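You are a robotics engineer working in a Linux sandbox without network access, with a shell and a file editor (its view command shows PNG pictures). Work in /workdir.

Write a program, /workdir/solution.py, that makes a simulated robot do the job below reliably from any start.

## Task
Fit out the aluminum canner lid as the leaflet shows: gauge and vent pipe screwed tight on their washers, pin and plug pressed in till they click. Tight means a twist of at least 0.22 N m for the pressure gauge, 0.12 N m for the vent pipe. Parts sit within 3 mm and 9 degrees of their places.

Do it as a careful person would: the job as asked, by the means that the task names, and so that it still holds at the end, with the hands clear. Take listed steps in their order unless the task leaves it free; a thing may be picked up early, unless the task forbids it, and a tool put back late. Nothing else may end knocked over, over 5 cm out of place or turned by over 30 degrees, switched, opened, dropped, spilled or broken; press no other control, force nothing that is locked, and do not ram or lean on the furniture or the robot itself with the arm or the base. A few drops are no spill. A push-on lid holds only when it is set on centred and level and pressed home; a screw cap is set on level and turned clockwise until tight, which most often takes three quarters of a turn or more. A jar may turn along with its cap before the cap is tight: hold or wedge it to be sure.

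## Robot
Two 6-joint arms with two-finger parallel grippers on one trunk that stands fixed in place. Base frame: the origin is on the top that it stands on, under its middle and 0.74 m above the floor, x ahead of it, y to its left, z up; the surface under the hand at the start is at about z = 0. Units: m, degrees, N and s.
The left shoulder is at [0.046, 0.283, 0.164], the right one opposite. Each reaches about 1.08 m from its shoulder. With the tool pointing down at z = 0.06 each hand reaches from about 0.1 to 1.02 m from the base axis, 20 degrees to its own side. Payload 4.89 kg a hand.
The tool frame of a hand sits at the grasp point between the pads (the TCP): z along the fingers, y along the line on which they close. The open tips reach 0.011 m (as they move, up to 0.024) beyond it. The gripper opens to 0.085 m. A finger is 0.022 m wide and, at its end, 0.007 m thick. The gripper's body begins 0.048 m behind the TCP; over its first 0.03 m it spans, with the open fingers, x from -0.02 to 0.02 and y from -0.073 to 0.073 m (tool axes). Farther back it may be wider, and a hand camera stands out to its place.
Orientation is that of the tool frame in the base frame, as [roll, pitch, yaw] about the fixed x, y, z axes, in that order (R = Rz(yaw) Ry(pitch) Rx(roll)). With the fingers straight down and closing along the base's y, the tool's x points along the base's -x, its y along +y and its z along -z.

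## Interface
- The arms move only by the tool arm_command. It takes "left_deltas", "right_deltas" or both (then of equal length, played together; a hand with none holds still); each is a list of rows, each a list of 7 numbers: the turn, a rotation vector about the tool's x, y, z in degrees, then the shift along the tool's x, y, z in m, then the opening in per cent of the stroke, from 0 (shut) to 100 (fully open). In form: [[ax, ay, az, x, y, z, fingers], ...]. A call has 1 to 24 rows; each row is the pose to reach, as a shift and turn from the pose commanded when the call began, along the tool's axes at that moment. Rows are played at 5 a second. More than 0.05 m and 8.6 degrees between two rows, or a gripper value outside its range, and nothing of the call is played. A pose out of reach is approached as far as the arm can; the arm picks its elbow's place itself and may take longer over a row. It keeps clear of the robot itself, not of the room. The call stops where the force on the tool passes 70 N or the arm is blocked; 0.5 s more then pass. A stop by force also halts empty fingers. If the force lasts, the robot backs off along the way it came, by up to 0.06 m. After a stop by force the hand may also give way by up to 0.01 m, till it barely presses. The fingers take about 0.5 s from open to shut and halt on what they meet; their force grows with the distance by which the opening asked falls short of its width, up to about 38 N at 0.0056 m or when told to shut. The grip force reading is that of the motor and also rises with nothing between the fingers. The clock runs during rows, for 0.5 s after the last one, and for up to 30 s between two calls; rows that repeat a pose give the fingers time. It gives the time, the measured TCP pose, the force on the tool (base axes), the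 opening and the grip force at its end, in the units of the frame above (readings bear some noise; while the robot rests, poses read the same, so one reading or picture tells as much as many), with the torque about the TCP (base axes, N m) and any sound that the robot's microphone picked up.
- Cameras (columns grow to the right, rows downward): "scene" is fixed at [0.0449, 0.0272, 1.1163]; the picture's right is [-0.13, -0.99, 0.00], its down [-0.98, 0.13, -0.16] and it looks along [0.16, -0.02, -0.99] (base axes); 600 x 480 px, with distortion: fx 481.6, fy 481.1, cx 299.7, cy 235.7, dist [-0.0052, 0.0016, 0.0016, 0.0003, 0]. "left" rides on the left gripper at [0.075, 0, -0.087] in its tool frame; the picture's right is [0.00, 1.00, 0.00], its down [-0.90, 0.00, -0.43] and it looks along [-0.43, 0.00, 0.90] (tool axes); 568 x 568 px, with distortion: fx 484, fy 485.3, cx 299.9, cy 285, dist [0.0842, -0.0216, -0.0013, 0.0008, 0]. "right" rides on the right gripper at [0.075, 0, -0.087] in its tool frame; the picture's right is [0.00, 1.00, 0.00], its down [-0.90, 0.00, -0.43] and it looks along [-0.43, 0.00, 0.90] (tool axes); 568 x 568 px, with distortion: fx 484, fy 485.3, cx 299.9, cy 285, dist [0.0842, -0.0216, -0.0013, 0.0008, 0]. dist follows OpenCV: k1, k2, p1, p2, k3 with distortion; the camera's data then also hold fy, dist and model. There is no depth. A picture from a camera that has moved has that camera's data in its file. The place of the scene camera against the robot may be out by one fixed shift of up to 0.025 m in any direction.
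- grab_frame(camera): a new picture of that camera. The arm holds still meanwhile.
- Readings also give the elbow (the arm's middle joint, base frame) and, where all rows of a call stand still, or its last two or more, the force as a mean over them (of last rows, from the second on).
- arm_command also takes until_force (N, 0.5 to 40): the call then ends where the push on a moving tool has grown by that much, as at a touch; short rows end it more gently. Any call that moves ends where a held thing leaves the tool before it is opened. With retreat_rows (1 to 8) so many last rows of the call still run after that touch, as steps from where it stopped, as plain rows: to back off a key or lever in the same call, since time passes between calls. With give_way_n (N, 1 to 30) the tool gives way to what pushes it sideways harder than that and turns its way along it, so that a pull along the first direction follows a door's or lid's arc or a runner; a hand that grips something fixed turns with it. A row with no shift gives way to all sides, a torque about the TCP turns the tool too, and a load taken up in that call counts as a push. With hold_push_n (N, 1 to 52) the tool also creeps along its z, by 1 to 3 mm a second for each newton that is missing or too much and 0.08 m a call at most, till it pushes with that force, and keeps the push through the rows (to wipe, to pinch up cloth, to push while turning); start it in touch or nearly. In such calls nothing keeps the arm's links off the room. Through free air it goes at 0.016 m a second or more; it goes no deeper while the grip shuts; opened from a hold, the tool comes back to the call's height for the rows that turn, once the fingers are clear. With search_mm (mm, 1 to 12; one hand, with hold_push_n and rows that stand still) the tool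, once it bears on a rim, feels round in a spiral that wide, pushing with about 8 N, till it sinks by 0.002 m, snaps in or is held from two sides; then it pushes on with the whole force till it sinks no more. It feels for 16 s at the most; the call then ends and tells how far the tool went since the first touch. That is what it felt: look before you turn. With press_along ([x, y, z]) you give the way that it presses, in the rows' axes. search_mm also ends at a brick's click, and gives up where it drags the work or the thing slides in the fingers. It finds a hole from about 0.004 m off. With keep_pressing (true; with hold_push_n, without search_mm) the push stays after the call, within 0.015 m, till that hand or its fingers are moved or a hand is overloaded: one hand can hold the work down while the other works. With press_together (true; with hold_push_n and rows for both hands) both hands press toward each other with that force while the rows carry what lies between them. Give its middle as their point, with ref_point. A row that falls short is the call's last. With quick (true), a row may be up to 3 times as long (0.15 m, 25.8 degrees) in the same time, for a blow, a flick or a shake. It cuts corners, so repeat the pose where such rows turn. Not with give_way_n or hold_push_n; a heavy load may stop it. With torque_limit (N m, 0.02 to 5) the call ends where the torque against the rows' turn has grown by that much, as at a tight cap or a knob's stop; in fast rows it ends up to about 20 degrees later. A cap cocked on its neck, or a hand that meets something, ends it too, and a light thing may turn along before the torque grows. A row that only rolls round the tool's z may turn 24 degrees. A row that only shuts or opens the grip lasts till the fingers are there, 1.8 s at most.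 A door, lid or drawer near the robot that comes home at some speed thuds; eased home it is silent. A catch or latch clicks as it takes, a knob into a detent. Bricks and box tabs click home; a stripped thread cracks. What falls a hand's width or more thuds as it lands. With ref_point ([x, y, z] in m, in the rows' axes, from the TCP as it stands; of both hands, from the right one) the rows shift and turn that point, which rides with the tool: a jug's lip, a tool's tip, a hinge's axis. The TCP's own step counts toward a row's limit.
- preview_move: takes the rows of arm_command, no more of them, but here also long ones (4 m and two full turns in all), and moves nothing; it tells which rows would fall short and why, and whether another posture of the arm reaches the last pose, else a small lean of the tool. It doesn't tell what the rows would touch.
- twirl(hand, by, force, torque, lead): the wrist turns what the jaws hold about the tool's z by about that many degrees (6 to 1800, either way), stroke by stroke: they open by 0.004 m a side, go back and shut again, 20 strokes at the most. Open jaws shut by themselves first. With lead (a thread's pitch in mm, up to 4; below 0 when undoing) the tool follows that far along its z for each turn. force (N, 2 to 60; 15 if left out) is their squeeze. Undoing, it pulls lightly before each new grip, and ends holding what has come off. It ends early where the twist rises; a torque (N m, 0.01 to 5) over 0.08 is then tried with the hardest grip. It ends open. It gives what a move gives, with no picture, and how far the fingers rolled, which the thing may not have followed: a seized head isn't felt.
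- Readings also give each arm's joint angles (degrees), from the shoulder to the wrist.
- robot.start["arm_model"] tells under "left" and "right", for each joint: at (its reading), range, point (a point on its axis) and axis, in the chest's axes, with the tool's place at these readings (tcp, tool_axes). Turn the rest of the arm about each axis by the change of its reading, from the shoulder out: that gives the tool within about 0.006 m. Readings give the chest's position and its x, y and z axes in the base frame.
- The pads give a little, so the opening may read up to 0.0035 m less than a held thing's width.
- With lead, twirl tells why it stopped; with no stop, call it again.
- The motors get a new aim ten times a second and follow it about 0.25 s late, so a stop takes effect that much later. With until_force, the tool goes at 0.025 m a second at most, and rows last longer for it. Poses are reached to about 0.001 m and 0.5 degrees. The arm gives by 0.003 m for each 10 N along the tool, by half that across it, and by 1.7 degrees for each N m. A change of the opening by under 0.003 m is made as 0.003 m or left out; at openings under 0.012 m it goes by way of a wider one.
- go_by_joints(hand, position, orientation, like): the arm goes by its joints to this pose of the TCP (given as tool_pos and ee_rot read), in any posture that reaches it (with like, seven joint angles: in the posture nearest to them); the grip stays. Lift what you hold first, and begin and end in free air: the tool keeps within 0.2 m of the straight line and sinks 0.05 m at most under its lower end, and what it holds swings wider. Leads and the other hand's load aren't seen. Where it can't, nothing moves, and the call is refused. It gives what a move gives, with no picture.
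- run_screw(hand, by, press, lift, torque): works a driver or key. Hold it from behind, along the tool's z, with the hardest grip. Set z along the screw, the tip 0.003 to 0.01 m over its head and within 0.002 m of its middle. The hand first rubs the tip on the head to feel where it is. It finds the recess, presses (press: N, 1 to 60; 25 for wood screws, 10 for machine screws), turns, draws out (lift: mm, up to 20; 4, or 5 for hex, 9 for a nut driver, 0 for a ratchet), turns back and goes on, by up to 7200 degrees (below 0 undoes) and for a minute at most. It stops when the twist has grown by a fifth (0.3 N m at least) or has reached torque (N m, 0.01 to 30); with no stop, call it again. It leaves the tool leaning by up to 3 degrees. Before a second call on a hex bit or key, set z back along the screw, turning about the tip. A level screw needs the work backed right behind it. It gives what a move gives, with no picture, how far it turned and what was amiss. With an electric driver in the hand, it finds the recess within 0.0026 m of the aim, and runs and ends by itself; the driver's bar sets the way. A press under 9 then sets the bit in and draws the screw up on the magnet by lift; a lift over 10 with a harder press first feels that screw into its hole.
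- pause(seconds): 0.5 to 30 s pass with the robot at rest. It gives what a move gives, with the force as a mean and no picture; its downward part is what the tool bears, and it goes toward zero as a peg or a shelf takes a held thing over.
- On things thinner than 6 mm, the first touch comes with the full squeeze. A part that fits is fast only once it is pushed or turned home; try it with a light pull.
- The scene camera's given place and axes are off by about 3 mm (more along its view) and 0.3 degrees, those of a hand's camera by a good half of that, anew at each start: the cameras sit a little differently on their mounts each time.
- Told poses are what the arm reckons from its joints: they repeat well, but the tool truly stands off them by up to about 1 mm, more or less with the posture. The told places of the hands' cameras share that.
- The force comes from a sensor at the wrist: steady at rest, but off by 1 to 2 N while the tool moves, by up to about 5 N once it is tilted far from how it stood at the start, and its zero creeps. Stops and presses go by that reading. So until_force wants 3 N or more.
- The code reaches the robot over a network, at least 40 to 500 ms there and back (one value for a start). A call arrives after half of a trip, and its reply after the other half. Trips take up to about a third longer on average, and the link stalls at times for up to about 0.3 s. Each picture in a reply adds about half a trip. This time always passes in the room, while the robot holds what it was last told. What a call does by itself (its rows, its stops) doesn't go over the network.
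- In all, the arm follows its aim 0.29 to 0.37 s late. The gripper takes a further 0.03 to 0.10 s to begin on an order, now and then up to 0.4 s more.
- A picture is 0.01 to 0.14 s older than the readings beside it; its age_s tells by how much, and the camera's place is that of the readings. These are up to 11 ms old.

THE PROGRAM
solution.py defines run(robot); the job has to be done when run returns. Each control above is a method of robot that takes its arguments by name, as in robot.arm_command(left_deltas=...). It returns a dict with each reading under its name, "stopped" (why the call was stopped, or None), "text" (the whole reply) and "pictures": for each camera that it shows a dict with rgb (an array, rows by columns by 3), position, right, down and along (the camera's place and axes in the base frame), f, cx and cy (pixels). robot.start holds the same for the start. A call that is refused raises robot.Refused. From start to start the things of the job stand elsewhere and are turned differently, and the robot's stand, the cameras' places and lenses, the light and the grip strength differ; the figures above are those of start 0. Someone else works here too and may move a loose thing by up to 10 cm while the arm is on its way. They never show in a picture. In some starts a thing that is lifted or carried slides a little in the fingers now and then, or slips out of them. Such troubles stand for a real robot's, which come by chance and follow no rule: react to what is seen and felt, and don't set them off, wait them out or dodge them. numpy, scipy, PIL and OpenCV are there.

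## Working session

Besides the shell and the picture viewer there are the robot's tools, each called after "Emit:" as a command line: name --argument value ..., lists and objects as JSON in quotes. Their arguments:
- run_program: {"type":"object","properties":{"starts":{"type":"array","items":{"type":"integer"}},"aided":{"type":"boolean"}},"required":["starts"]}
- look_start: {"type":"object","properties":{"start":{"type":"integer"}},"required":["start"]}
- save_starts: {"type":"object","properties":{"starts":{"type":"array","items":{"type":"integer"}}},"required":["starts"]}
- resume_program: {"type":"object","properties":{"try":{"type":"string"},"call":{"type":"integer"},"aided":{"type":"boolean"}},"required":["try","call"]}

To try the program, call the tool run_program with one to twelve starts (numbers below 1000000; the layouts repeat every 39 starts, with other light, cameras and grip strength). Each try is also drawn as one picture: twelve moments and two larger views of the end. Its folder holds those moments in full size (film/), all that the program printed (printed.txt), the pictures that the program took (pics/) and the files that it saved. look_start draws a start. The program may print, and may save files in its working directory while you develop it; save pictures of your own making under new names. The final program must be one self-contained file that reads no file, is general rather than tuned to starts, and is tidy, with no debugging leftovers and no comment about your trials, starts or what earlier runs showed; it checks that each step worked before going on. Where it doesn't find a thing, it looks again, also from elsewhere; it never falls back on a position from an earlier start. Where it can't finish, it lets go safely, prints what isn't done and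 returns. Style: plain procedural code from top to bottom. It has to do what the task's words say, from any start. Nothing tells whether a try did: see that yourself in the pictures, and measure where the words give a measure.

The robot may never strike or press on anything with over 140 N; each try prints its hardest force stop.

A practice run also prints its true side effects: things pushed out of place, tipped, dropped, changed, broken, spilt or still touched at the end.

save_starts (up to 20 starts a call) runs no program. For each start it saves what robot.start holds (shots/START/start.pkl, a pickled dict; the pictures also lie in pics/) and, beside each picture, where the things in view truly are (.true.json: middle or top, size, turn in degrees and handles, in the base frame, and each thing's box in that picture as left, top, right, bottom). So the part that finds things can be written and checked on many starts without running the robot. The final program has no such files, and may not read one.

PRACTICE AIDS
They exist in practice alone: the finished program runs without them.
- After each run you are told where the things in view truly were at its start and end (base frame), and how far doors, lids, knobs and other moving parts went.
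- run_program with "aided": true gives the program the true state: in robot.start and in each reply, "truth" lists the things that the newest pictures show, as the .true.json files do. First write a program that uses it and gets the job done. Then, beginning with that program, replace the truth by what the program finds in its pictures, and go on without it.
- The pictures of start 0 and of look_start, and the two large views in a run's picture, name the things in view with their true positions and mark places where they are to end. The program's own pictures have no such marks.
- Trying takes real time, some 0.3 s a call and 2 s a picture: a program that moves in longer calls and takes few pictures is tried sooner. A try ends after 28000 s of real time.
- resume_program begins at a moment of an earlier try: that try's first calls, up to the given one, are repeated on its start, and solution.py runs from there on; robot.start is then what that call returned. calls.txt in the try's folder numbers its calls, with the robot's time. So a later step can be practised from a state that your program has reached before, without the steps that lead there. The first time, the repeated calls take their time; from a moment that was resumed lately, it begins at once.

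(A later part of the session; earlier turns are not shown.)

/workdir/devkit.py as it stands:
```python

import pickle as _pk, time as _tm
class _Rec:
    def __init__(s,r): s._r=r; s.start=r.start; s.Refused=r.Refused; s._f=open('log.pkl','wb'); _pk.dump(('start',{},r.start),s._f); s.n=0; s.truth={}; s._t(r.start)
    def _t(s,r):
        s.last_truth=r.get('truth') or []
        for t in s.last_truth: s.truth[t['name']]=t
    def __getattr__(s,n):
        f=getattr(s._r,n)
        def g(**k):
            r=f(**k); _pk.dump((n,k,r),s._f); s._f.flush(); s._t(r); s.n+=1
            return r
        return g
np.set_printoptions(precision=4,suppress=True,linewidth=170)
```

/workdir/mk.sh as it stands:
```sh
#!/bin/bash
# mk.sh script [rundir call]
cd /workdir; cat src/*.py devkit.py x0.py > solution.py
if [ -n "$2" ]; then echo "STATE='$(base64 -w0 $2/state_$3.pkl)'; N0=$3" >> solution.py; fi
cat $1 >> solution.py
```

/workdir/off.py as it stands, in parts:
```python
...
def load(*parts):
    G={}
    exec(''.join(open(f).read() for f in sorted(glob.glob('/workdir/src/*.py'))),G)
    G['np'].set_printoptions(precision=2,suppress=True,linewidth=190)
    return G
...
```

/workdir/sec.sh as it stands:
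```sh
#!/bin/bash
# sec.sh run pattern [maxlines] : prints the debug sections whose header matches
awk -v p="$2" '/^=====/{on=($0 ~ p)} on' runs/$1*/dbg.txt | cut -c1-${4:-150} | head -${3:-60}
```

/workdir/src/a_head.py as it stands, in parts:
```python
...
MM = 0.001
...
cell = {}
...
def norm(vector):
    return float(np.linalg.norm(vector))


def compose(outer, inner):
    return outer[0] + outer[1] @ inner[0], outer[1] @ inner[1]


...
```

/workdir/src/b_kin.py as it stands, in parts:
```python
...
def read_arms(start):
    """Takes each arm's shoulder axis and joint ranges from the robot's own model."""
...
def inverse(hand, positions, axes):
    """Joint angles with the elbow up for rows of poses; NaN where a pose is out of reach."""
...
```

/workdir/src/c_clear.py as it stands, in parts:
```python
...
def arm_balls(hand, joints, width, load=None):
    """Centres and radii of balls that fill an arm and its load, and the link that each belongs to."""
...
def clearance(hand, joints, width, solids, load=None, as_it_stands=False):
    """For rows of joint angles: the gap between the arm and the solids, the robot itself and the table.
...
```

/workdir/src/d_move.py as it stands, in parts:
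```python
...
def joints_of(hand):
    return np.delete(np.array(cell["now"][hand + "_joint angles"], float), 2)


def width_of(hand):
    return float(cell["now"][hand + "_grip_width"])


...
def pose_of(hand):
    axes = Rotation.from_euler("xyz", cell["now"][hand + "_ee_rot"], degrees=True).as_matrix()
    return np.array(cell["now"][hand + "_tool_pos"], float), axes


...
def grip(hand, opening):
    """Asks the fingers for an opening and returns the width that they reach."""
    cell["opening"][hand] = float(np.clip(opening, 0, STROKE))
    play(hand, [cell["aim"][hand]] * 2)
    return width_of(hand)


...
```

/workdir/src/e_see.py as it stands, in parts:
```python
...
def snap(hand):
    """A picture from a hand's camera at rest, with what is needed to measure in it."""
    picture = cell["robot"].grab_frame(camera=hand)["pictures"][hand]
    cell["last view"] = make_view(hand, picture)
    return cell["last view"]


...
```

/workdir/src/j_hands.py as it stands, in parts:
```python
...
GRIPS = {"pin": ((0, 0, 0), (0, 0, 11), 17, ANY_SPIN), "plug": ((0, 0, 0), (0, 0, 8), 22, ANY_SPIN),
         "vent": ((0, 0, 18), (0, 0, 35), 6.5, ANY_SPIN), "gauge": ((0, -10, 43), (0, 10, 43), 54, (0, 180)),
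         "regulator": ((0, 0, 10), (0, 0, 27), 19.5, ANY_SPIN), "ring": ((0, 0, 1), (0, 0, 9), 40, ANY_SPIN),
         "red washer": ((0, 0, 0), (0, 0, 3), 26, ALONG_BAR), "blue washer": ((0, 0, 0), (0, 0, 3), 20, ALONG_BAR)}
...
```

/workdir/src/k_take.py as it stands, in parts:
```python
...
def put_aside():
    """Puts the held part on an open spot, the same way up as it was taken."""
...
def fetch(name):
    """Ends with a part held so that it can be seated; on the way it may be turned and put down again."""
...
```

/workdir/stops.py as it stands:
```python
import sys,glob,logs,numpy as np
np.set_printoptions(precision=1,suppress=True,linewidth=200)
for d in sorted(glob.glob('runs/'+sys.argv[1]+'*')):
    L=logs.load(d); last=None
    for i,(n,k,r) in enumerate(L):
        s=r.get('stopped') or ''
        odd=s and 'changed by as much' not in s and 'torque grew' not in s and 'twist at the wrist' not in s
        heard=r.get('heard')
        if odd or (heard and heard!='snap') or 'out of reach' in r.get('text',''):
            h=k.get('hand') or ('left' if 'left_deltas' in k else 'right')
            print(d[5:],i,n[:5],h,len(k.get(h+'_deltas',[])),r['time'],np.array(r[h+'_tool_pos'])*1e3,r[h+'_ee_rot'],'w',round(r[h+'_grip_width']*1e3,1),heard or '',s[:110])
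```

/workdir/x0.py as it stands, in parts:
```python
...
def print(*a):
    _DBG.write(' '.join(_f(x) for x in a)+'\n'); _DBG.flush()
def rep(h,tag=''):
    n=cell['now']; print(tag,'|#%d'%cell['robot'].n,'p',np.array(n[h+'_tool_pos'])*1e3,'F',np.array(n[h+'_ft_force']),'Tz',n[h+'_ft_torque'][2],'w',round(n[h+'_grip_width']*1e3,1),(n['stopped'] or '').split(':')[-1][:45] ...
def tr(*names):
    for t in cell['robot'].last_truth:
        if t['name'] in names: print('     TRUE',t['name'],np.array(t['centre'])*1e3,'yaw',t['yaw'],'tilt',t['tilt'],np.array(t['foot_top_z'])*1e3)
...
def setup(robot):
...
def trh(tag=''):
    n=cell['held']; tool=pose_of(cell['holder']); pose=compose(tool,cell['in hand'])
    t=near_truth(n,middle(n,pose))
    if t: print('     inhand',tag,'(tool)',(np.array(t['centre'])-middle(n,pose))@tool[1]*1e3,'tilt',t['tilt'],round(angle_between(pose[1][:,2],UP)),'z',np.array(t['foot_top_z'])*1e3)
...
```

```bash
cd /workdir && cat off.py | head -40; ls runs/029_start1/d*; python3 - <<'E'
import cv2,glob,numpy as np
fs=sorted(glob.glob('/workdir/runs/029_start[137]/d*seated.png'))
ims=[]
for f in fs:
    im=cv2.imread(f); im=cv2.resize(im,(240,240)); cv2.putText(im,f.split('start')[1][:6],(3,15),0,0.5,(0,255,255),1); ims.append(im)
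ims=ims[:24]
while len(ims)%6: ims.append(ims[0]*0)
cv2.imwrite('/workdir/v/a.png',np.vstack([np.hstack(ims[i:i+6]) for i in range(0,len(ims),6)]))
E
```

```text
import glob,sys,pickle,data,os
def load(*parts):
    G={}
    exec(''.join(open(f).read() for f in sorted(glob.glob('/workdir/src/*.py'))),G)
    G['np'].set_printoptions(precision=2,suppress=True,linewidth=190)
    return G
def views(G,d):
    s,F=data.frames(d); cell=G['cell']; G['read_arms'](s)
    cell['mount']={h:(G['CAMERA_PLACE'].copy(),G['CAMERA_AXES'].copy()) for h in G['HANDS']}
    V=[]
    for f in F:
        cell['now']=f['now']; v=G['make_view'](f['hand'],f['pic']); v['truth']=f['truth']; v['i']=f['i']; v['pic']=f['pic']; v['now']=f['now']; V.append(v)
    return s,V
NAMES={'pin':'lock pin','plug':'safety plug','vent':'vent pipe','gauge':'pressure gauge','regulator':'weight regulator','ring':'weight ring','red washer':'red washer','blue washer':'blue washer'}
def prepare(G,d):
    """views with tint and (right) mount calibrated"""
    s,V=views(G,d); cell=G['cell']; np=G['np']
    cell['tint']={h:G['table_tint']([v for v in V if v['hand']==h and G['camera_of'](v)[0][2]>0.35]) for h in G['HANDS']}
    T=[t for v in V for t in v['truth'] if t['name']=='aluminum lid'][-1]; lid=G['level_pose'](*T['centre'][:2],T['yaw'])
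    for h in G['HANDS']:
        cell['mount'][h],l,e=G['fit_mount'](h,[v for v in V if v['hand']==h],lid)
    cell['lid']=l
    return s,V
def overlay(G,view,kind,pose,size=180):
    np=G['np']; cv2=G['cv2']
    c=G['place'](pose,G['middle_of'](kind)); half=1.6*G['span_of'](kind); pitch=half/(size//2)
    im=G['overhead'](view,view['rgb'],c,half,pitch)[...,::-1].clip(0,255).astype(np.uint8).copy()
    s=G['window'](view,kind,c,half,pitch)
    for (m,a,b),col in zip(G['regions'](s,kind,pose,len(im)),[(0,255,0),(255,0,255)]):
        im[(a>0)&(cv2.erode(a,np.ones((3,3)))==0)&((np.indices(a.shape).sum(0)//3)%2==0)]=col
    return im
runs/029_start1/d296_seated.png
runs/029_start1/d344_seated.png
runs/029_start1/d398_seated.png
runs/029_start1/d419_seated.png
runs/029_start1/d445_seated.png
runs/029_start1/d453_seated.png
runs/029_start1/d461_seated.png
runs/029_start1/d486_seated.png
runs/029_start1/d494_seated.png
runs/029_start1/dbg.txt
```

View /workdir/v/a.png

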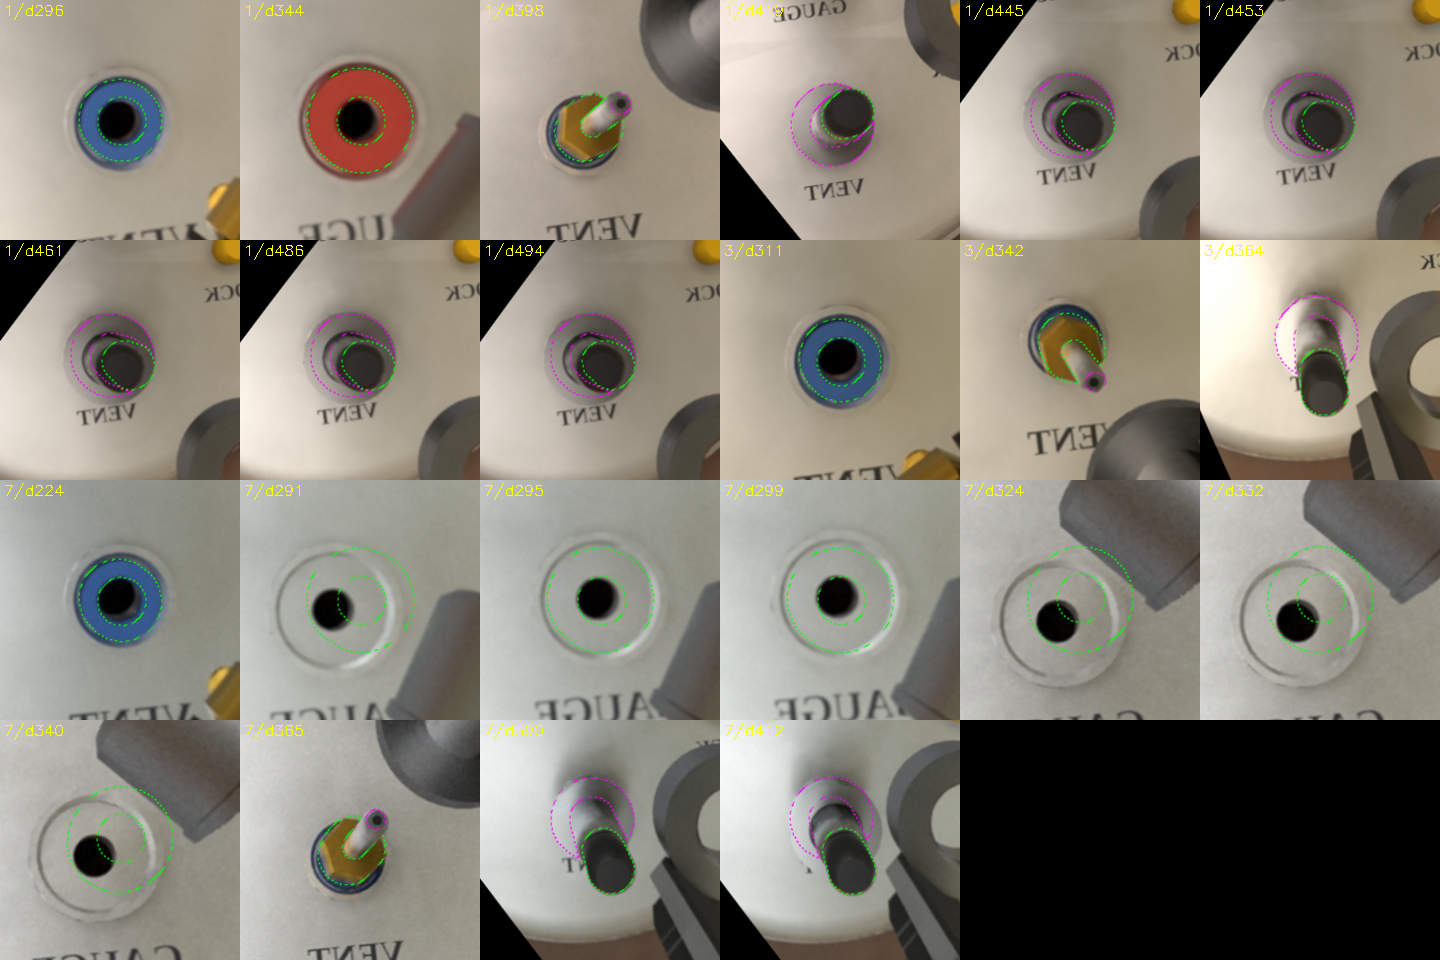

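```bash
cd /workdir && cat t15.py; ./sec.sh 029_start3 "gauge 0" 12; sed -n 1,5p runs/029_start3/dbg.txt | cut -c1-600
```

```text
import off,logs,pickle,numpy as np
G=off.load(); globals().update(G)
L=logs.load('runs/025_start1')
cell.update(pickle.load(open('runs/014_start1/state_61.pkl','rb')))
print(cell['things']['leaflet'][0],heading(cell['things']['leaflet'][1][:,0]))
for i in (44,45,46):
    n,k,r=L[i]
    if 'right_deltas' not in k: continue
    prev=[x[2] for x in L[:i] if 'right_tool_pos' in x[2]][-1]; cell['now']=prev; p=pose_of('right')
    P=[compose(p,(np.array(row[3:6]),Rotation.from_rotvec(row[:3],degrees=True).as_matrix())) for row in k['right_deltas']]
    J=inverse('right',*map(np.array,zip(*P)))
    print(i,np.round(clearance('right',J,0.03,solids_of('leaflet',cell['things']['leaflet']),None,True)*1e3))
    print(J[[0,-1]],joints_of('right'),r['right_joint angles'])
    if i==45:
        for p,j in list(zip(P,J))[12:21]:
            c,r_,l=arm_balls('right',j[None],0.03)
            d=distance_to(solids_of('leaflet',cell['things']['leaflet'])[0],c[0])-r_
            k_=d.argmin(); print(p[0],round(d.min()*1e3),l[k_],c[0,k_],r_[k_])
===== gauge 0 # 322 t 672.4 wall 1395 cpu 29
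  inspect gauge 0.88 0.9 [354.7 305.8 11.7] [-0.4 0.3 -1.8] 90 0.9
     true-belief [-0.7 0.2 0.3] tilt 90 90 yaw 108.0 108
SETBACK the gauge cannot be reached
mount right 32 [1.8 -0.8 -1.9 -0.1 0.1 0.1 245.1 34.3 172.6] 0.19
mount left 32 [-1.3 1.1 1.0 0.1 0.0 -0.1 245.8 34.6 172.9] 0.26
{'leaflet': [0.556, 0.072, 0.05], 'block 1': [0.29, 0.25, 0.009], 'block 2': [0.211, -0.232, 0.009], 'ring 1': [0.452, 0.253, 0.005], 'pin': [0.244, 0.311, 0.008], 'gauge': [0.353, 0.304, 0.012], 'plug': [0.379, -0.261, 0.01], 'ring 2': [0.24, 0.369, 0.005], 'regulator': [0.418, -0.162, 0.024], 'red washer': [0.261, -0.223, 0.028], 'blue washer': [0.209, -0.232, 0.028], 'vent': [0.435, 0.414, 0.009], 'bar 1': [0.209, -0.233, 0.022], 'bar 2': [0.261, -0.223, 0.022]}
[('block 1', [-10.0, 0.1, 18.0], np.float64(11.4)), ('block 1', [50.0, -0.0, 18.0], np.float64(11.4)), ('block 1', [-60.0, 0.0, 18.0], np.float64(9.3)), ('block 2', [-57.2, 0.6, 18.0], np.float64(13.5))]
===== plug 0 # 62 t 146.9 wall 292 cpu 13
```

View /workdir/runs/029_start3/film.png

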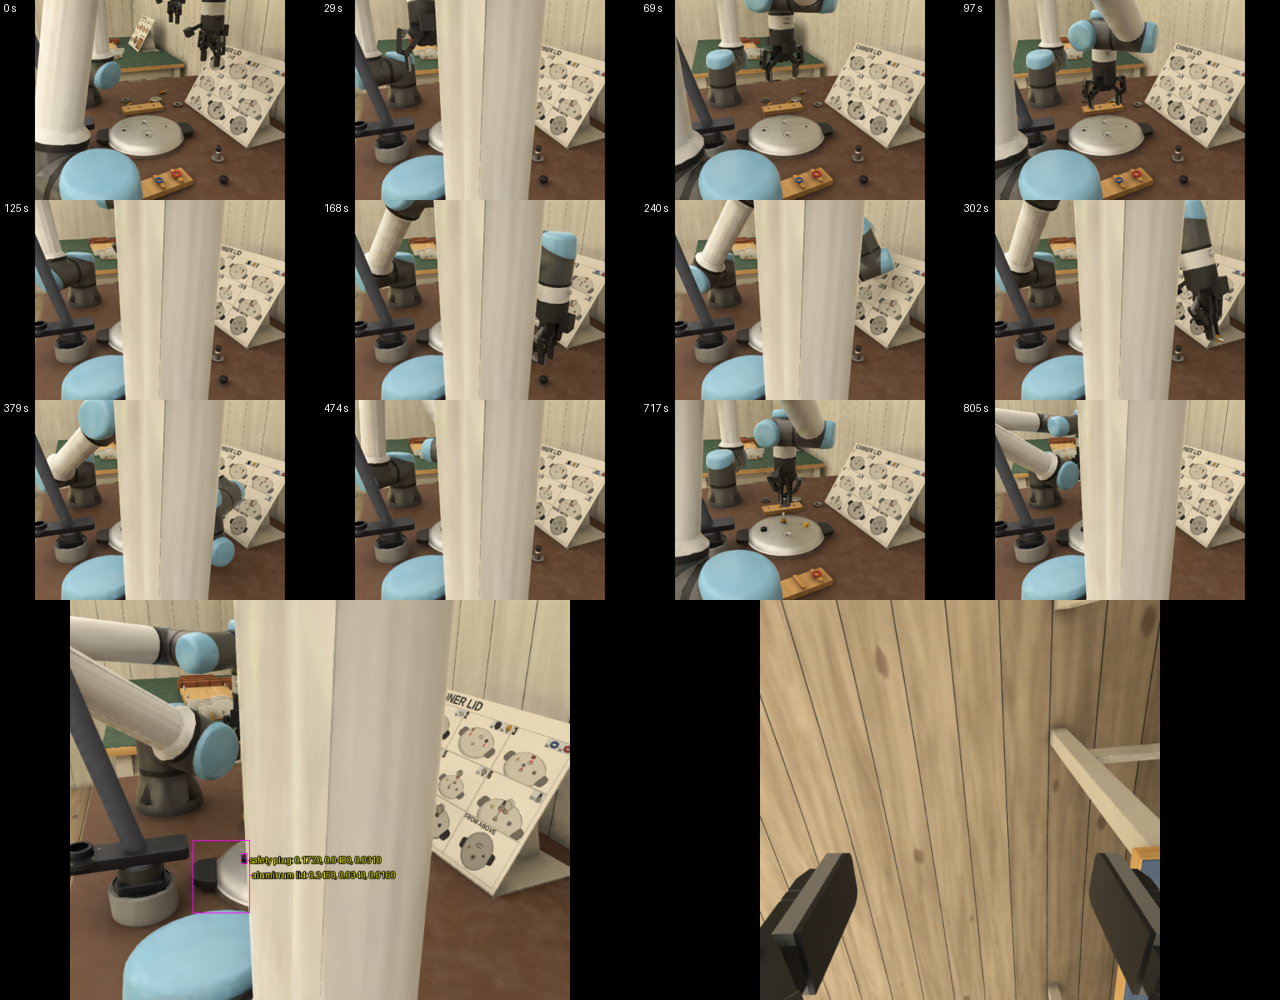

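```bash
cd /workdir && cat > x2.py <<'E'
def run(robot):
    robot=setup(robot)
    for name in ('blue washer','red washer'):
        fetch(name); hand=cell['holder']; w=GRIPS[name][2]*MM
        for d in (4.5,7.5,10.5):
            grip(hand,w-d*MM); rep(hand,f'ask {w*1e3-d} gf {cell["now"][hand+"_gripper_force"]}'); trh(); tr(name)
            print([t['size'] for t in robot.last_truth if t['name']==name])
            snap(hand)
        cell['grip width']=width_of(hand)
        put_aside(); snap(hand); tr(name)
        fetch(name)
        put_aside()
E
./mk.sh x2.py runs/014_start1 61
```

```text
(no output)
```

Emit:
resume_program --try "runs/014_start1" --call 61 --aided true

```text
start 1: the program ran to its end; ended at 366 s after 104 calls; force stops 0; side effects: none; picture: runs/030_start1/film.png
truly, at the start (base frame, m): aluminum lid middle [0.347, -0.029, 0.016], turned 171.0 degrees; red washer middle [0.347, -0.312, 0.028], turned -61.0 degrees; blue washer middle [0.301, -0.337, 0.028], turned -61.0 degrees; weight regulator middle [0.212, -0.232, 0.024], turned 7.0 degrees; weight ring middle [0.176, 0.26, 0.005], turned -41.0 degrees; weight ring middle [0.538, 0.336, 0.005], turned -38.0 degrees; pressure gauge middle [0.284, 0.3, 0.012], turned -19.0 degrees; vent pipe middle [0.51, 0.206, 0.009], turned -30.0 degrees; lock pin middle [0.463, 0.196, 0.009], turned -65.0 degrees; safety plug middle [0.328, -0.471, 0.01], turned -159.0 degrees; leaflet middle [0.68, -0.051, 0.133], turned -85.0 degrees; fitting block middle [0.34, 0.2, 0.009], turned -90.0 degrees
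truly, at the end (base frame, m): aluminum lid middle [0.347, -0.029, 0.016], turned 171.0 degrees; red washer middle [0.501, 0.5, 0.002], turned -32.0 degrees; blue washer middle [0.476, -0.25, 0.002], turned 31.0 degrees; weight regulator middle [0.212, -0.232, 0.024], turned 7.0 degrees; weight ring middle [0.538, 0.336, 0.005], turned -38.0 degrees; vent pipe middle [0.51, 0.206, 0.009], turned -30.0 degrees; lock pin middle [0.463, 0.196, 0.009], turned -65.0 degrees; safety plug middle [0.328, -0.471, 0.01], turned -159.0 degrees; fitting block middle [0.34, 0.2, 0.009], turned -90.0 degrees
```

```bash
cd /workdir; cut -c1-140 runs/030*/dbg.txt | grep -v true-belief; python3 stops.py 030
```

```text
  inspect blue washer 0.77 0.83 [301.2 -336.6 27.5] [0.1 -0.1 -1.5] 0 0.0
  pick blue washer left 0.83 [0.3 0.5 0.0] lean 0 open 0.032 worth 1.91
     touch 2.5 push [-0.2 -0.3 2.1] moved 0.1
  at [ 0.4 -0.2 -1.5] |#12 p [301.9 -336.3 48.7] F [0.0 0.1 0.6] Tz 0.0 w 32.4  
  gripped |#13 p [302.0 -336.3 49.5] F [0.6 -0.3 2.3] Tz -0.01 w 19.2  
     inhand gripped (tool) [-0.5 0.5 -0.2] tilt 0 0 z [26.0 29.0]
     inhand lifted (tool) [-0.3 -0.2 -0.9] tilt 0 0 z [87.0 90.0]
ask 15.5 gf 18.7 |#15 p [301.5 -335.9 110.8] F [-0.2 0.6 -0.3] Tz -0.02 w 19.2  
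     inhand  (tool) [-0.4 -0.3 -0.9] tilt 0 0 z [87.0 90.0]
     TRUE blue washer [301.0 -336.0 89.0] yaw -61.0 tilt 0 [87.0 90.0]
[[0.02, 0.019, 0.003]]
ask 12.5 gf 33.5 |#17 p [301.5 -335.9 110.8] F [-0.1 0.7 -0.5] Tz -0.01 w 19.2  
     inhand  (tool) [-0.4 -0.3 -0.9] tilt 0 0 z [87.0 90.0]
     TRUE blue washer [301.0 -336.0 89.0] yaw -61.0 tilt 0 [87.0 90.0]
[[0.02, 0.019, 0.003]]
ask 9.5 gf 32.9 |#19 p [301.5 -335.9 110.8] F [-0.3 0.8 -0.6] Tz -0.01 w 19.2  
     inhand  (tool) [-0.4 -0.3 -0.9] tilt 0 0 z [87.0 90.0]
     TRUE blue washer [301.0 -336.0 89.0] yaw -61.0 tilt 0 [87.0 90.0]
[[0.02, 0.019, 0.003]]
     touch 2.5 push [-0.6 0.0 2.1] moved 0.0
     TRUE blue washer [475.0 -250.0 2.0] yaw 29.0 tilt 0 [0.0 3.0]
  inspect blue washer 0.8 0.81 [475.3 -249.9 1.5] [0.0 0.0 -0.4] 0 0.0
  pick blue washer right 0.81 [-0.3 -0.1 0.0] lean 0 open 0.032 worth 1.97
     touch 3.2 push [-1.2 -0.4 2.6] moved 0.0
  at [-0.3  0.3 -0.8] |#43 p [474.8 -249.7 23.4] F [-1.2 0.8 0.8] Tz 0.02 w 32.4  
  gripped |#44 p [474.6 -249.7 24.2] F [-0.3 1.1 2.3] Tz 0.0 w 19.7  
     inhand gripped (tool) [-0.4 -0.3 -0.5] tilt 0 0 z [0.0 3.0]
     inhand lifted (tool) [-1.1 -0.0 0.1] tilt 0 0 z [60.0 63.0]
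     touch 3.0 push [0.0 0.4 3.1] moved 0.0
  inspect red washer 0.83 0.85 [346.9 -311.5 27.5] [-0.1 -0.1 -0.9] 0 0.0
  pick red washer left 0.84 [-0.4 -0.2 0.0] lean 0 open 0.038 worth 1.85
     touch 2.5 push [0.2 0.5 3.1] moved 0.0
  at [ 0.2 -0.6 -1.4] |#67 p [346.6 -312.3 48.4] F [-0.2 0.5 1.1] Tz 0.02 w 37.9  
  gripped |#68 p [346.4 -312.3 49.3] F [-0.5 -1.0 2.5] Tz -0.01 w 24.7  
     inhand gripped (tool) [-0.5 -0.9 -0.0] tilt 0 0 z [26.0 29.0]
     inhand lifted (tool) [-0.0 -0.4 -0.7] tilt 0 0 z [86.0 89.0]
ask 21.500000000000004 gf 20.4 |#70 p [346.0 -311.8 109.8] F [0.0 0.2 -0.6] Tz -0.01 w 24.7  
     inhand  (tool) [0.1 -0.3 -0.5] tilt 0 0 z [86.0 89.0]
     TRUE red washer [346.0 -312.0 88.0] yaw -62.0 tilt 0 [86.0 89.0]
[[0.026, 0.025, 0.003]]
ask 18.500000000000004 gf 25.8 |#72 p [346.0 -311.8 109.7] F [0.0 0.1 -0.4] Tz -0.01 w 24.7  
     inhand  (tool) [0.1 -0.3 -0.6] tilt 0 0 z [86.0 89.0]
     TRUE red washer [346.0 -312.0 88.0] yaw -62.0 tilt 0 [86.0 89.0]
[[0.026, 0.025, 0.003]]
ask 15.500000000000004 gf 41.8 |#74 p [346.0 -311.8 109.7] F [-0.2 0.3 -0.6] Tz -0.01 w 24.7  
     inhand  (tool) [0.1 -0.3 -0.6] tilt 0 0 z [86.0 89.0]
     TRUE red washer [346.0 -312.0 88.0] yaw -62.0 tilt 0 [86.0 89.0]
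[[0.026, 0.025, 0.003]]
     touch 2.8 push [1.0 -1.1 5.7] moved 0.0
     TRUE red washer [427.0 400.0 2.0] yaw -47.0 tilt 0 [0.0 3.0]
  inspect red washer 0.82 0.82 [426.9 399.7 1.5] [-0.1 0.1 -0.3] 0 0.0
  pick red washer left 0.83 [-0.3 0.2 0.0] lean 0 open 0.038 worth 1.83
     touch 2.8 push [-0.9 -0.8 2.6] moved 0.0
  at [-0.2  0.1 -1.2] |#95 p [426.5 400.0 22.6] F [-0.7 -0.1 0.3] Tz 0.02 w 37.7  
  gripped |#96 p [426.3 399.8 23.6] F [-1.2 -0.2 3.2] Tz 0.0 w 25.2  
     inhand gripped (tool) [-0.6 -0.1 -0.7] tilt 0 0 z [0.0 3.0]
     inhand lifted (tool) [-0.3 0.1 0.4] tilt 0 0 z [60.0 63.0]
     touch 2.9 push [-0.2 0.2 2.5] moved 0.0
```

```bash
cd /workdir && python3 - <<'E'
import off,logs,pickle,numpy as np
G=off.load(); globals().update(G)
L=logs.load('runs/029_start3'); read_arms(L[0][2])
prev=L[380][2]; cell['now']=prev; p=pose_of('left'); k=L[381][1]
P=[compose(p,(np.array(row[3:6]),Rotation.from_rotvec(row[:3],degrees=True).as_matrix())) for row in k['left_deltas']]
J=inverse('left',*map(np.array,zip(*P)))
print(np.round(clearance('left',J,0.085,[],None,True)*1e3)); print(J[-4:]); print([q[0] for q in P[-4:]])
cell['now']=L[382][2]; j=joints_of('left'); print(j,clearance('left',j,0.085,[],None,True))
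c,r,l=arm_balls('left',j[None],0.085); c=c[0]
D=np.linalg.norm(c[:,None]-c[None],axis=2)-r[:,None]-r[None]
for a in range(9):
    print(a,[int(D[np.ix_(l==a,l==b)].min()*1e3) for b in range(9)])
E
```

```text
[85. 70. 49. 33. 24. 24. 33. 50. 55. 55. 55. 46. 37. 23. 18. 12. 12.]
[[ -30.71  -53.74  149.26   95.5    90.32 -165.78]
 [ -30.74  -54.17  152.14   97.95   90.32 -165.82]
 [ -30.78  -54.61  155.02  100.39   90.32 -165.86]
 [ -30.78  -54.61  155.02  100.39   90.32 -165.86]]
[array([0.25, 0.38, 0.14]), array([0.25, 0.38, 0.12]), array([0.25, 0.38, 0.1 ]), array([0.25, 0.38, 0.1 ])]
[ -30.8  -54.5  153.6   99.    90.  -165.8] [0.01]
0 [-132, -134, 22, 290, 77, 67, 111, 95, 65]
1 [-134, -136, -124, 288, 75, 65, 67, 44, 40]
2 [22, -124, -112, -124, 42, 63, 65, 56, 55]
3 [290, 288, -124, -136, -114, 268, 270, 380, 417]
4 [77, 75, 42, -114, -92, -102, 34, 78, 129]
5 [67, 65, 63, 268, -102, -112, -110, 1, 72]
6 [111, 67, 65, 270, 34, -110, -108, -97, 41]
7 [95, 44, 56, 380, 78, 1, -97, -86, -67]
8 [65, 40, 55, 417, 129, 72, 41, -67, -78]
```

```bash
cd /workdir && python3 - <<'E'
import glob,logs,numpy as np
out=[]
for d in sorted(glob.glob('runs/0*')):
    try: L=logs.load(d)
    except Exception: continue
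    for i,(n,k,r) in enumerate(L):
        if n=='preview_move': out.append(('pv',d)); continue
        for h in ('left','right'):
            j=r.get(h+'_joint angles')
            if j and j[3]>147 and (h+'_deltas') in k: print(d[5:],i,h,j,'meet' in r['text'])
print(len(out),set(out))
E
grep -l preview_move *.py old -r | head
```

```text
007_start29 83 left [-53.7, -6.9, 0.0, 159.6, 171.3, 66.3, -49.4] False
007_start29 84 left [-53.7, -6.8, 0.0, 159.6, 171.4, 66.3, -49.4] False
007_start29 86 left [-53.7, -6.8, 0.0, 159.6, 171.4, 66.3, -49.4] True
007_start29 87 left [-53.7, -6.8, 0.0, 159.6, 171.4, 66.3, -49.4] True
007_start29 88 left [-53.7, -6.8, 0.0, 159.6, 171.4, 66.3, -49.4] True
007_start29 89 left [-53.7, -6.8, 0.0, 159.6, 171.4, 66.3, -49.4] True
007_start29 90 left [-53.7, -6.8, 0.0, 159.6, 171.4, 66.3, -49.4] True
007_start29 91 left [-53.7, -6.8, 0.0, 159.6, 171.4, 66.3, -49.4] False
007_start29 171 right [-53.0, -6.7, 0.0, 159.5, 171.9, 67.3, -49.0] False
007_start29 172 right [-53.0, -6.7, 0.0, 159.5, 171.9, 67.3, -49.0] False
007_start29 174 right [-53.0, -6.4, 0.0, 159.6, 172.3, 67.3, -49.0] True
007_start29 175 right [-53.0, -6.4, 0.0, 159.6, 172.4, 67.3, -49.0] True
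007_start29 176 right [-53.0, -6.4, 0.0, 159.6, 172.4, 67.3, -49.0] True
007_start29 177 right [-53.0, -6.4, 0.0, 159.6, 172.4, 67.3, -49.0] True
007_start29 178 right [-53.0, -6.4, 0.0, 159.6, 172.4, 67.3, -49.0] True
007_start29 179 right [-53.7, -6.4, 0.0, 159.8, 172.3, 66.4, -49.5] False
010_start14 33 right [8.9, -37.8, 0.0, 148.5, 97.5, 97.6, 150.1] False
010_start17 34 right [5.1, -43.7, 0.0, 151.1, 107.3, 89.8, 125.0] False
010_start2 35 right [36.4, -33.2, 0.0, 148.0, 114.8, 89.8, 56.4] False
010_start23 29 right [51.1, -34.9, 0.0, 148.4, 103.6, 101.4, 132.1] False
010_start28 28 right [-24.4, -38.4, 0.0, 149.8, 111.5, 90.0, 55.7] False
010_start28 30 right [2.6, -46.6, 0.0, 147.8, 101.4, 90.0, 42.4] False
010_start28 32 right [5.0, -46.6, 0.0, 147.1, 100.2, 90.2, 44.9] False
010_start34 34 right [-8.3, -44.4, 0.0, 151.3, 106.9, 89.8, -108.3] False
010_start35 27 right [-36.8, -40.6, 0.0, 150.4, 110.1, 90.0, 63.4] False
012_start1 2 right [-39.9, -25.9, 0.0, 150.1, 124.0, 90.1, 4.8] False
012_start1 3 right [-40.4, -26.5, 0.0, 150.4, 124.1, 89.8, 4.9] False
012_start1 5 right [-40.2, -16.4, 0.0, 155.0, 138.4, 90.1, 4.6] False
012_start1 6 right [-40.0, -16.4, 0.0, 155.3, 138.8, 90.1, 4.7] False
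012_start1 7 right [-40.4, -16.5, 0.0, 155.5, 139.3, 89.8, 4.9] False
012_start1 8 right [-40.4, -16.5, 0.0, 155.5, 139.3, 89.9, 4.9] False
012_start1 9 right [-40.0, -27.5, 0.0, 148.8, 121.0, 90.2, 4.8] False
015_start1 88 left [21.1, -29.3, 0.0, 148.2, 103.1, 109.9, -50.9] False
015_start1 90 left [34.2, -33.1, 0.0, 152.0, 109.3, 113.3, 104.3] False
015_start1 91 left [34.7, -32.7, 0.0, 152.8, 110.7, 113.5, 111.9] False
019_start1 31 left [-1.0, -31.4, 0.0, 148.8, 117.4, 89.9, 118.9] False
019_start1 33 left [-4.7, -37.2, 0.0, 150.5, 113.2, 90.0, -19.4] False
022_start1 68 left [-0.6, -32.9, 0.0, 149.1, 115.9, 90.1, 74.4] False
022_start1 70 left [-6.2, -36.9, 0.0, 150.5, 113.8, 90.1, -66.4] False
022_start1 72 left [12.4, -25.5, 0.0, 151.2, 126.9, 99.8, 82.2] False
022_start1 74 left [11.8, -19.8, 0.0, 154.4, 136.1, 100.3, 82.6] False
022_start1 75 left [10.1, -13.1, 0.0, 157.6, 146.1, 99.7, 80.8] False
022_start1 76 left [10.1, -13.2, 0.0, 157.6, 146.1, 99.7, 80.9] False
022_start1 77 left [10.1, -24.2, 0.0, 153.2, 130.8, 99.7, 80.8] False
024_start1 2 left [-0.8, -31.5, 0.0, 148.9, 117.3, 89.9, 104.0] False
024_start1 4 left [-5.6, -37.4, 0.0, 150.7, 113.3, 90.0, -35.4] False
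026_start1 20 left [-1.3, -35.4, 0.0, 150.0, 114.7, 90.1, 44.1] False
026_start1 22 left [-6.9, -36.1, 0.0, 150.2, 114.1, 89.9, -96.5] False
027_start1 62 right [18.6, -35.3, 0.0, 148.4, 113.2, 90.0, 153.5] False
027_start1 64 right [18.4, -40.2, 0.0, 149.6, 109.2, 90.0, 18.3] False
028_start1 5 right [-46.0, -29.8, 0.0, 147.5, 117.7, 90.0, -87.4] False
028_start1 6 right [-43.3, -30.4, 0.0, 148.7, 118.2, 89.9, -88.2] False
028_start1 8 right [-38.1, -29.2, 0.0, 148.2, 118.9, 90.2, 51.8] False
028_start1 10 right [-40.1, -27.5, 0.0, 149.1, 121.5, 90.1, 4.8] False
028_start1 12 right [-40.1, -22.7, 0.0, 152.3, 129.5, 90.1, 4.8] False
028_start1 13 right [-40.1, -16.3, 0.0, 155.3, 139.0, 90.1, 4.8] False
028_start1 14 right [-40.1, -16.4, 0.0, 155.4, 139.1, 90.0, 4.9] False
028_start1 15 right [-40.2, -27.9, 0.0, 149.1, 121.4, 90.0, 4.9] False
029_start1 64 right [-45.5, -29.9, 0.0, 147.3, 117.8, 90.1, -87.3] False
029_start1 65 right [-42.8, -30.5, 0.0, 148.5, 118.2, 90.0, -88.1] False
029_start1 67 right [-38.4, -29.4, 0.0, 148.1, 118.8, 89.8, 51.6] False
029_start1 69 right [-40.4, -27.7, 0.0, 149.1, 121.2, 89.8, 4.7] False
029_start1 71 right [-40.4, -22.7, 0.0, 152.3, 129.4, 89.8, 4.8] False
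029_start1 72 right [-40.0, -16.3, 0.0, 155.3, 139.1, 90.3, 4.7] False
029_start1 73 right [-40.0, -16.3, 0.0, 155.3, 139.1, 90.3, 4.7] False
029_start1 74 right [-39.9, -27.6, 0.0, 149.1, 121.6, 90.3, 4.7] False
029_start1 202 right [-9.6, -34.2, 0.0, 147.1, 113.0, 90.0, 80.5] False
029_start1 204 right [-15.2, -38.0, 0.0, 148.4, 110.5, 90.0, -60.2] False
029_start1 383 right [19.7, -39.5, 0.0, 149.3, 109.8, 90.2, 34.4] False
029_start1 385 right [17.9, -35.6, 0.0, 148.2, 112.5, 89.7, 167.8] False
029_start1 430 left [23.3, -33.8, 0.0, 148.7, 105.2, 97.0, -36.0] False
029_start1 432 left [7.3, -33.6, 0.0, 148.8, 103.0, 88.7, -172.9] False
029_start3 92 left [-5.6, -47.0, 0.0, 153.2, 106.1, 89.8, 54.6] False
029_start3 95 left [-8.0, -43.7, 0.0, 152.7, 109.1, 90.0, 172.1] False
029_start3 98 left [-23.8, -26.9, 0.0, 147.2, 101.2, 83.6, -162.3] False
029_start3 99 left [-23.8, -26.9, 0.0, 147.2, 101.3, 83.7, -162.3] False
029_start3 101 left [-23.3, -24.6, 0.0, 151.4, 107.8, 83.3, -161.3] False
029_start3 102 left [-22.5, -21.0, 0.0, 155.1, 115.3, 82.9, -160.0] False
029_start3 103 left [-22.5, -21.0, 0.0, 155.1, 115.3, 82.9, -160.0] False
029_start3 104 left [-22.5, -31.2, 0.0, 148.5, 98.6, 82.9, -160.0] False
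029_start3 381 left [-30.8, -54.5, 0.0, 153.6, 99.0, 90.0, -165.8] True
029_start3 382 left [-30.8, -54.5, 0.0, 153.6, 99.0, 90.0, -165.8] True
029_start6 65 right [-47.9, -43.8, 0.0, 152.3, 108.5, 89.9, -93.1] False
029_start6 66 right [-48.0, -43.8, 0.0, 152.3, 108.5, 89.8, -93.1] False
029_start6 68 right [-42.5, -42.0, 0.0, 147.8, 105.8, 89.9, 32.8] False
029_start6 69 right [-42.0, -41.8, 0.0, 151.9, 110.1, 89.9, 47.8] False
029_start6 71 right [-41.1, -28.2, 0.0, 147.1, 109.5, 91.9, -10.7] False
029_start6 73 right [-41.3, -24.8, 0.0, 150.7, 116.1, 92.0, -11.4] False
029_start6 74 right [-41.6, -20.6, 0.0, 154.4, 124.0, 92.0, -11.2] False
029_start6 75 right [-41.7, -20.6, 0.0, 154.4, 124.0, 92.0, -11.2] False
029_start6 76 right [-41.6, -30.5, 0.0, 147.7, 107.4, 92.0, -11.2] False
029_start6 232 right [-1.6, -47.3, 0.0, 150.3, 102.8, 89.7, 133.4] False
029_start6 234 right [19.0, -48.5, 0.0, 153.4, 110.1, 100.6, 63.5] False
029_start7 93 left [31.2, -37.4, 0.0, 149.5, 103.3, 98.2, -43.1] False
029_start7 95 left [44.9, -42.2, 0.0, 153.8, 111.5, 102.2, 90.1] False
029_start7 96 left [45.0, -42.2, 0.0, 153.8, 111.5, 102.2, 90.1] False
029_start7 138 right [-30.3, -19.1, 0.0, 147.3, 128.0, 90.0, 2.3] False
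029_start7 139 right [-30.3, -14.4, 0.0, 149.8, 135.1, 90.0, 2.3] False
029_start7 140 right [-30.3, -13.5, 0.0, 150.3, 136.5, 90.0, 2.3] False
029_start7 141 right [-30.3, -13.8, 0.0, 150.6, 137.1, 90.0, 2.2] False
029_start7 142 right [-30.3, -13.8, 0.0, 150.6, 137.1, 90.0, 2.3] False
029_start7 143 right [-30.3, -13.9, 0.0, 150.6, 136.9, 89.9, 2.3] False
29 {('pv', 'runs/008_start29')}
data.py
e5.py
```

```bash
cd /workdir && python3 - <<'E'
import off,logs,pickle,numpy as np
G=off.load(); globals().update(G)
L=logs.load('runs/029_start6'); h='right'; cell['now']=L[0][2]; aim=pose_of(h)
for i,(n,k,r) in enumerate(L[1:],1):
    if n=='grab_frame' or not (h+'_deltas' in k or k.get('hand')==h): continue
    cell['now']=r; m=pose_of(h)
    if n=='twirl' or r['stopped']: aim=m; tag='RESET '+(r['stopped'] or '')[-90:]
    else:
        row=k[h+'_deltas'][-1]; aim=compose(aim,(np.array(row[3:6]),Rotation.from_rotvec(row[:3],degrees=True).as_matrix())); tag=''
    if i>424: print(i,len(k.get(h+'_deltas',[])),(m[0]-aim[0])*1e3,Rotation.from_matrix(aim[1].T@m[1]).as_rotvec(degrees=True),r[h+'_ft_torque'],r[h+'_grip_width'],tag)
E
./sec.sh 029_start6 "gauge 0" 100 | grep -A1 -E "stroke|tighten" | grep -v "^--" | tail -24 | cut -c1-140
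```

```text
425 24 [0. 0. 0.] [0. 0. 0.] [-0.25, -0.52, -0.17] 0.0228 RESET ght hand): the torque grew by the amount asked; the commanded pose is now the measured one
426 2 [0. 0. 0.] [ 0.1  -0.01 -0.3 ] [0.22, 0.24, 0.17] 0.0228 
427 2 [ 0.   0.1 -0.1] [ 0.1  -0.01 -0.4 ] [0.11, 0.22, 0.05] 0.0232 
428 2 [ 0.   0.1 -0.1] [ 0.2  -0.02 -0.7 ] [-0.13, -0.28, 0.2] 0.0232 
429 2 [ 0.   0.1 -0.1] [ 0.2  -0.03 -0.8 ] [-0.07, 0.05, 0.3] 0.0232 
430 2 [ 0.   0.1 -0.1] [ 0.2  -0.03 -0.9 ] [0.19, -0.17, 0.39] 0.0232 
431 2 [ 0.   0.1 -0.1] [ 0.2  -0.04 -1.  ] [-0.02, -0.1, 0.47] 0.0232 
432 21 [0. 0. 0.] [0. 0. 0.] [0.06, -0.07, -0.73] 0.0232 RESET ght hand): the torque grew by the amount asked; the commanded pose is now the measured one
433 2 [0. 0. 0.] [-0.  -0.  -1.9] [0.11, -0.08, 0.33] 0.0228 
434 2 [0. 0. 0.] [-0.  -0.  -2.5] [0.02, -0.11, 0.73] 0.0232 
435 2 [0. 0. 0.] [ 0.  -0.  -2.5] [-0.06, -0.11, 0.79] 0.0232 
436 2 [-0.1 -0.1  0. ] [ 0.2 -0.  -2.6] [-0.53, 0.1, 0.64] 0.0232 
437 2 [-0.2 -0.3  0. ] [ 0.3   0.09 -2.6 ] [0.26, -0.31, 1.0] 0.0232 
438 2 [-0.2 -0.2  0. ] [-0.1 -0.1 -1.4] [0.05, -0.04, 0.0] 0.0344 
439 7 [-0.5 -0.3  0.1] [-0.1 -0.1 -1.4] [0.0, -0.16, -0.01] 0.0344 
441 17 [ 6.46  1.68 -0.24] [ 0.   0.1 -1.3] [0.02, 0.03, 0.01] 0.0847 
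442 4 [ 6.76  1.78 -0.34] [ 0.   0.1 -1.3] [0.04, -0.07, -0.01] 0.0847 
    tighten |#426 p [286.7 -22.6 101.6] F [-0.1 -0.2 0.5] Tz 0.17 w 22.8  {'stops so far': '10, the hardest at 70 N'}
     TRUE pressure gauge [286.0 -23.0 63.0] yaw -131.0 tilt 0 [22.0 103.0]
    tighten |#427 p [286.7 -22.5 101.5] F [-0.2 -1.5 1.5] Tz 0.05 w 23.2  {'stops so far': '10, the hardest at 70 N'}
     TRUE pressure gauge [286.0 -23.0 63.0] yaw -133.0 tilt 0 [22.0 103.0]
    tighten |#428 p [286.7 -22.5 101.5] F [0.9 0.9 -0.1] Tz 0.2 w 23.2  {'stops so far': '10, the hardest at 70 N'}
     TRUE pressure gauge [286.0 -23.0 63.0] yaw -135.0 tilt 0 [22.0 103.0]
    tighten |#429 p [286.7 -22.5 101.5] F [-1.5 -1.7 3.4] Tz 0.3 w 23.2  {'stops so far': '10, the hardest at 70 N'}
     TRUE pressure gauge [286.0 -23.0 63.0] yaw -137.0 tilt 0 [22.0 103.0]
    tighten |#430 p [286.7 -22.5 101.5] F [-1.4 -1.9 1.8] Tz 0.39 w 23.2  {'stops so far': '10, the hardest at 70 N'}
     TRUE pressure gauge [286.0 -23.0 63.0] yaw -138.0 tilt 0 [22.0 103.0]
    tighten |#431 p [286.7 -22.5 101.5] F [0.9 0.5 0.4] Tz 0.47 w 23.2  {'stops so far': '10, the hardest at 70 N'}
     TRUE pressure gauge [286.0 -23.0 63.0] yaw -140.0 tilt 0 [22.0 103.0]
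  stroke 156 j 10.3 |#432 p [286.9 -22.5 101.5] F [-0.4 0.0 0.3] Tz -0.73 w 23.2  the torque grew by the amount asked; the com {'stops so fa
     TRUE aluminum lid [286.0 -65.0 16.0] yaw -1.0 tilt 0 [0.0 32.0]
    tighten |#433 p [286.9 -22.5 101.5] F [0.2 -0.4 0.3] Tz 0.33 w 22.8  {'stops so far': '10, the hardest at 70 N'}
     TRUE pressure gauge [286.0 -23.0 63.0] yaw -147.0 tilt 0 [22.0 103.0]
    tighten |#434 p [286.9 -22.5 101.5] F [-0.2 -1.0 0.9] Tz 0.73 w 23.2  {'stops so far': '10, the hardest at 70 N'}
     TRUE pressure gauge [286.0 -23.0 63.0] yaw -148.0 tilt 0 [22.0 103.0]
    tighten |#435 p [286.9 -22.5 101.5] F [0.8 0.4 0.4] Tz 0.79 w 23.2  {'stops so far': '10, the hardest at 70 N'}
     TRUE pressure gauge [286.0 -23.0 63.0] yaw -150.0 tilt 0 [22.0 103.0]
    tighten |#436 p [286.8 -22.6 101.5] F [0.3 0.3 0.5] Tz 0.64 w 23.2  {'stops so far': '10, the hardest at 70 N'}
     TRUE pressure gauge [286.0 -23.0 63.0] yaw -151.0 tilt 0 [22.0 103.0]
    tighten |#437 p [286.7 -22.8 101.5] F [-0.9 -1.4 -0.2] Tz 1.0 w 23.2  {'stops so far': '10, the hardest at 70 N'}
     TRUE pressure gauge [286.0 -23.0 63.0] yaw -153.0 tilt 0 [22.0 103.0]
```

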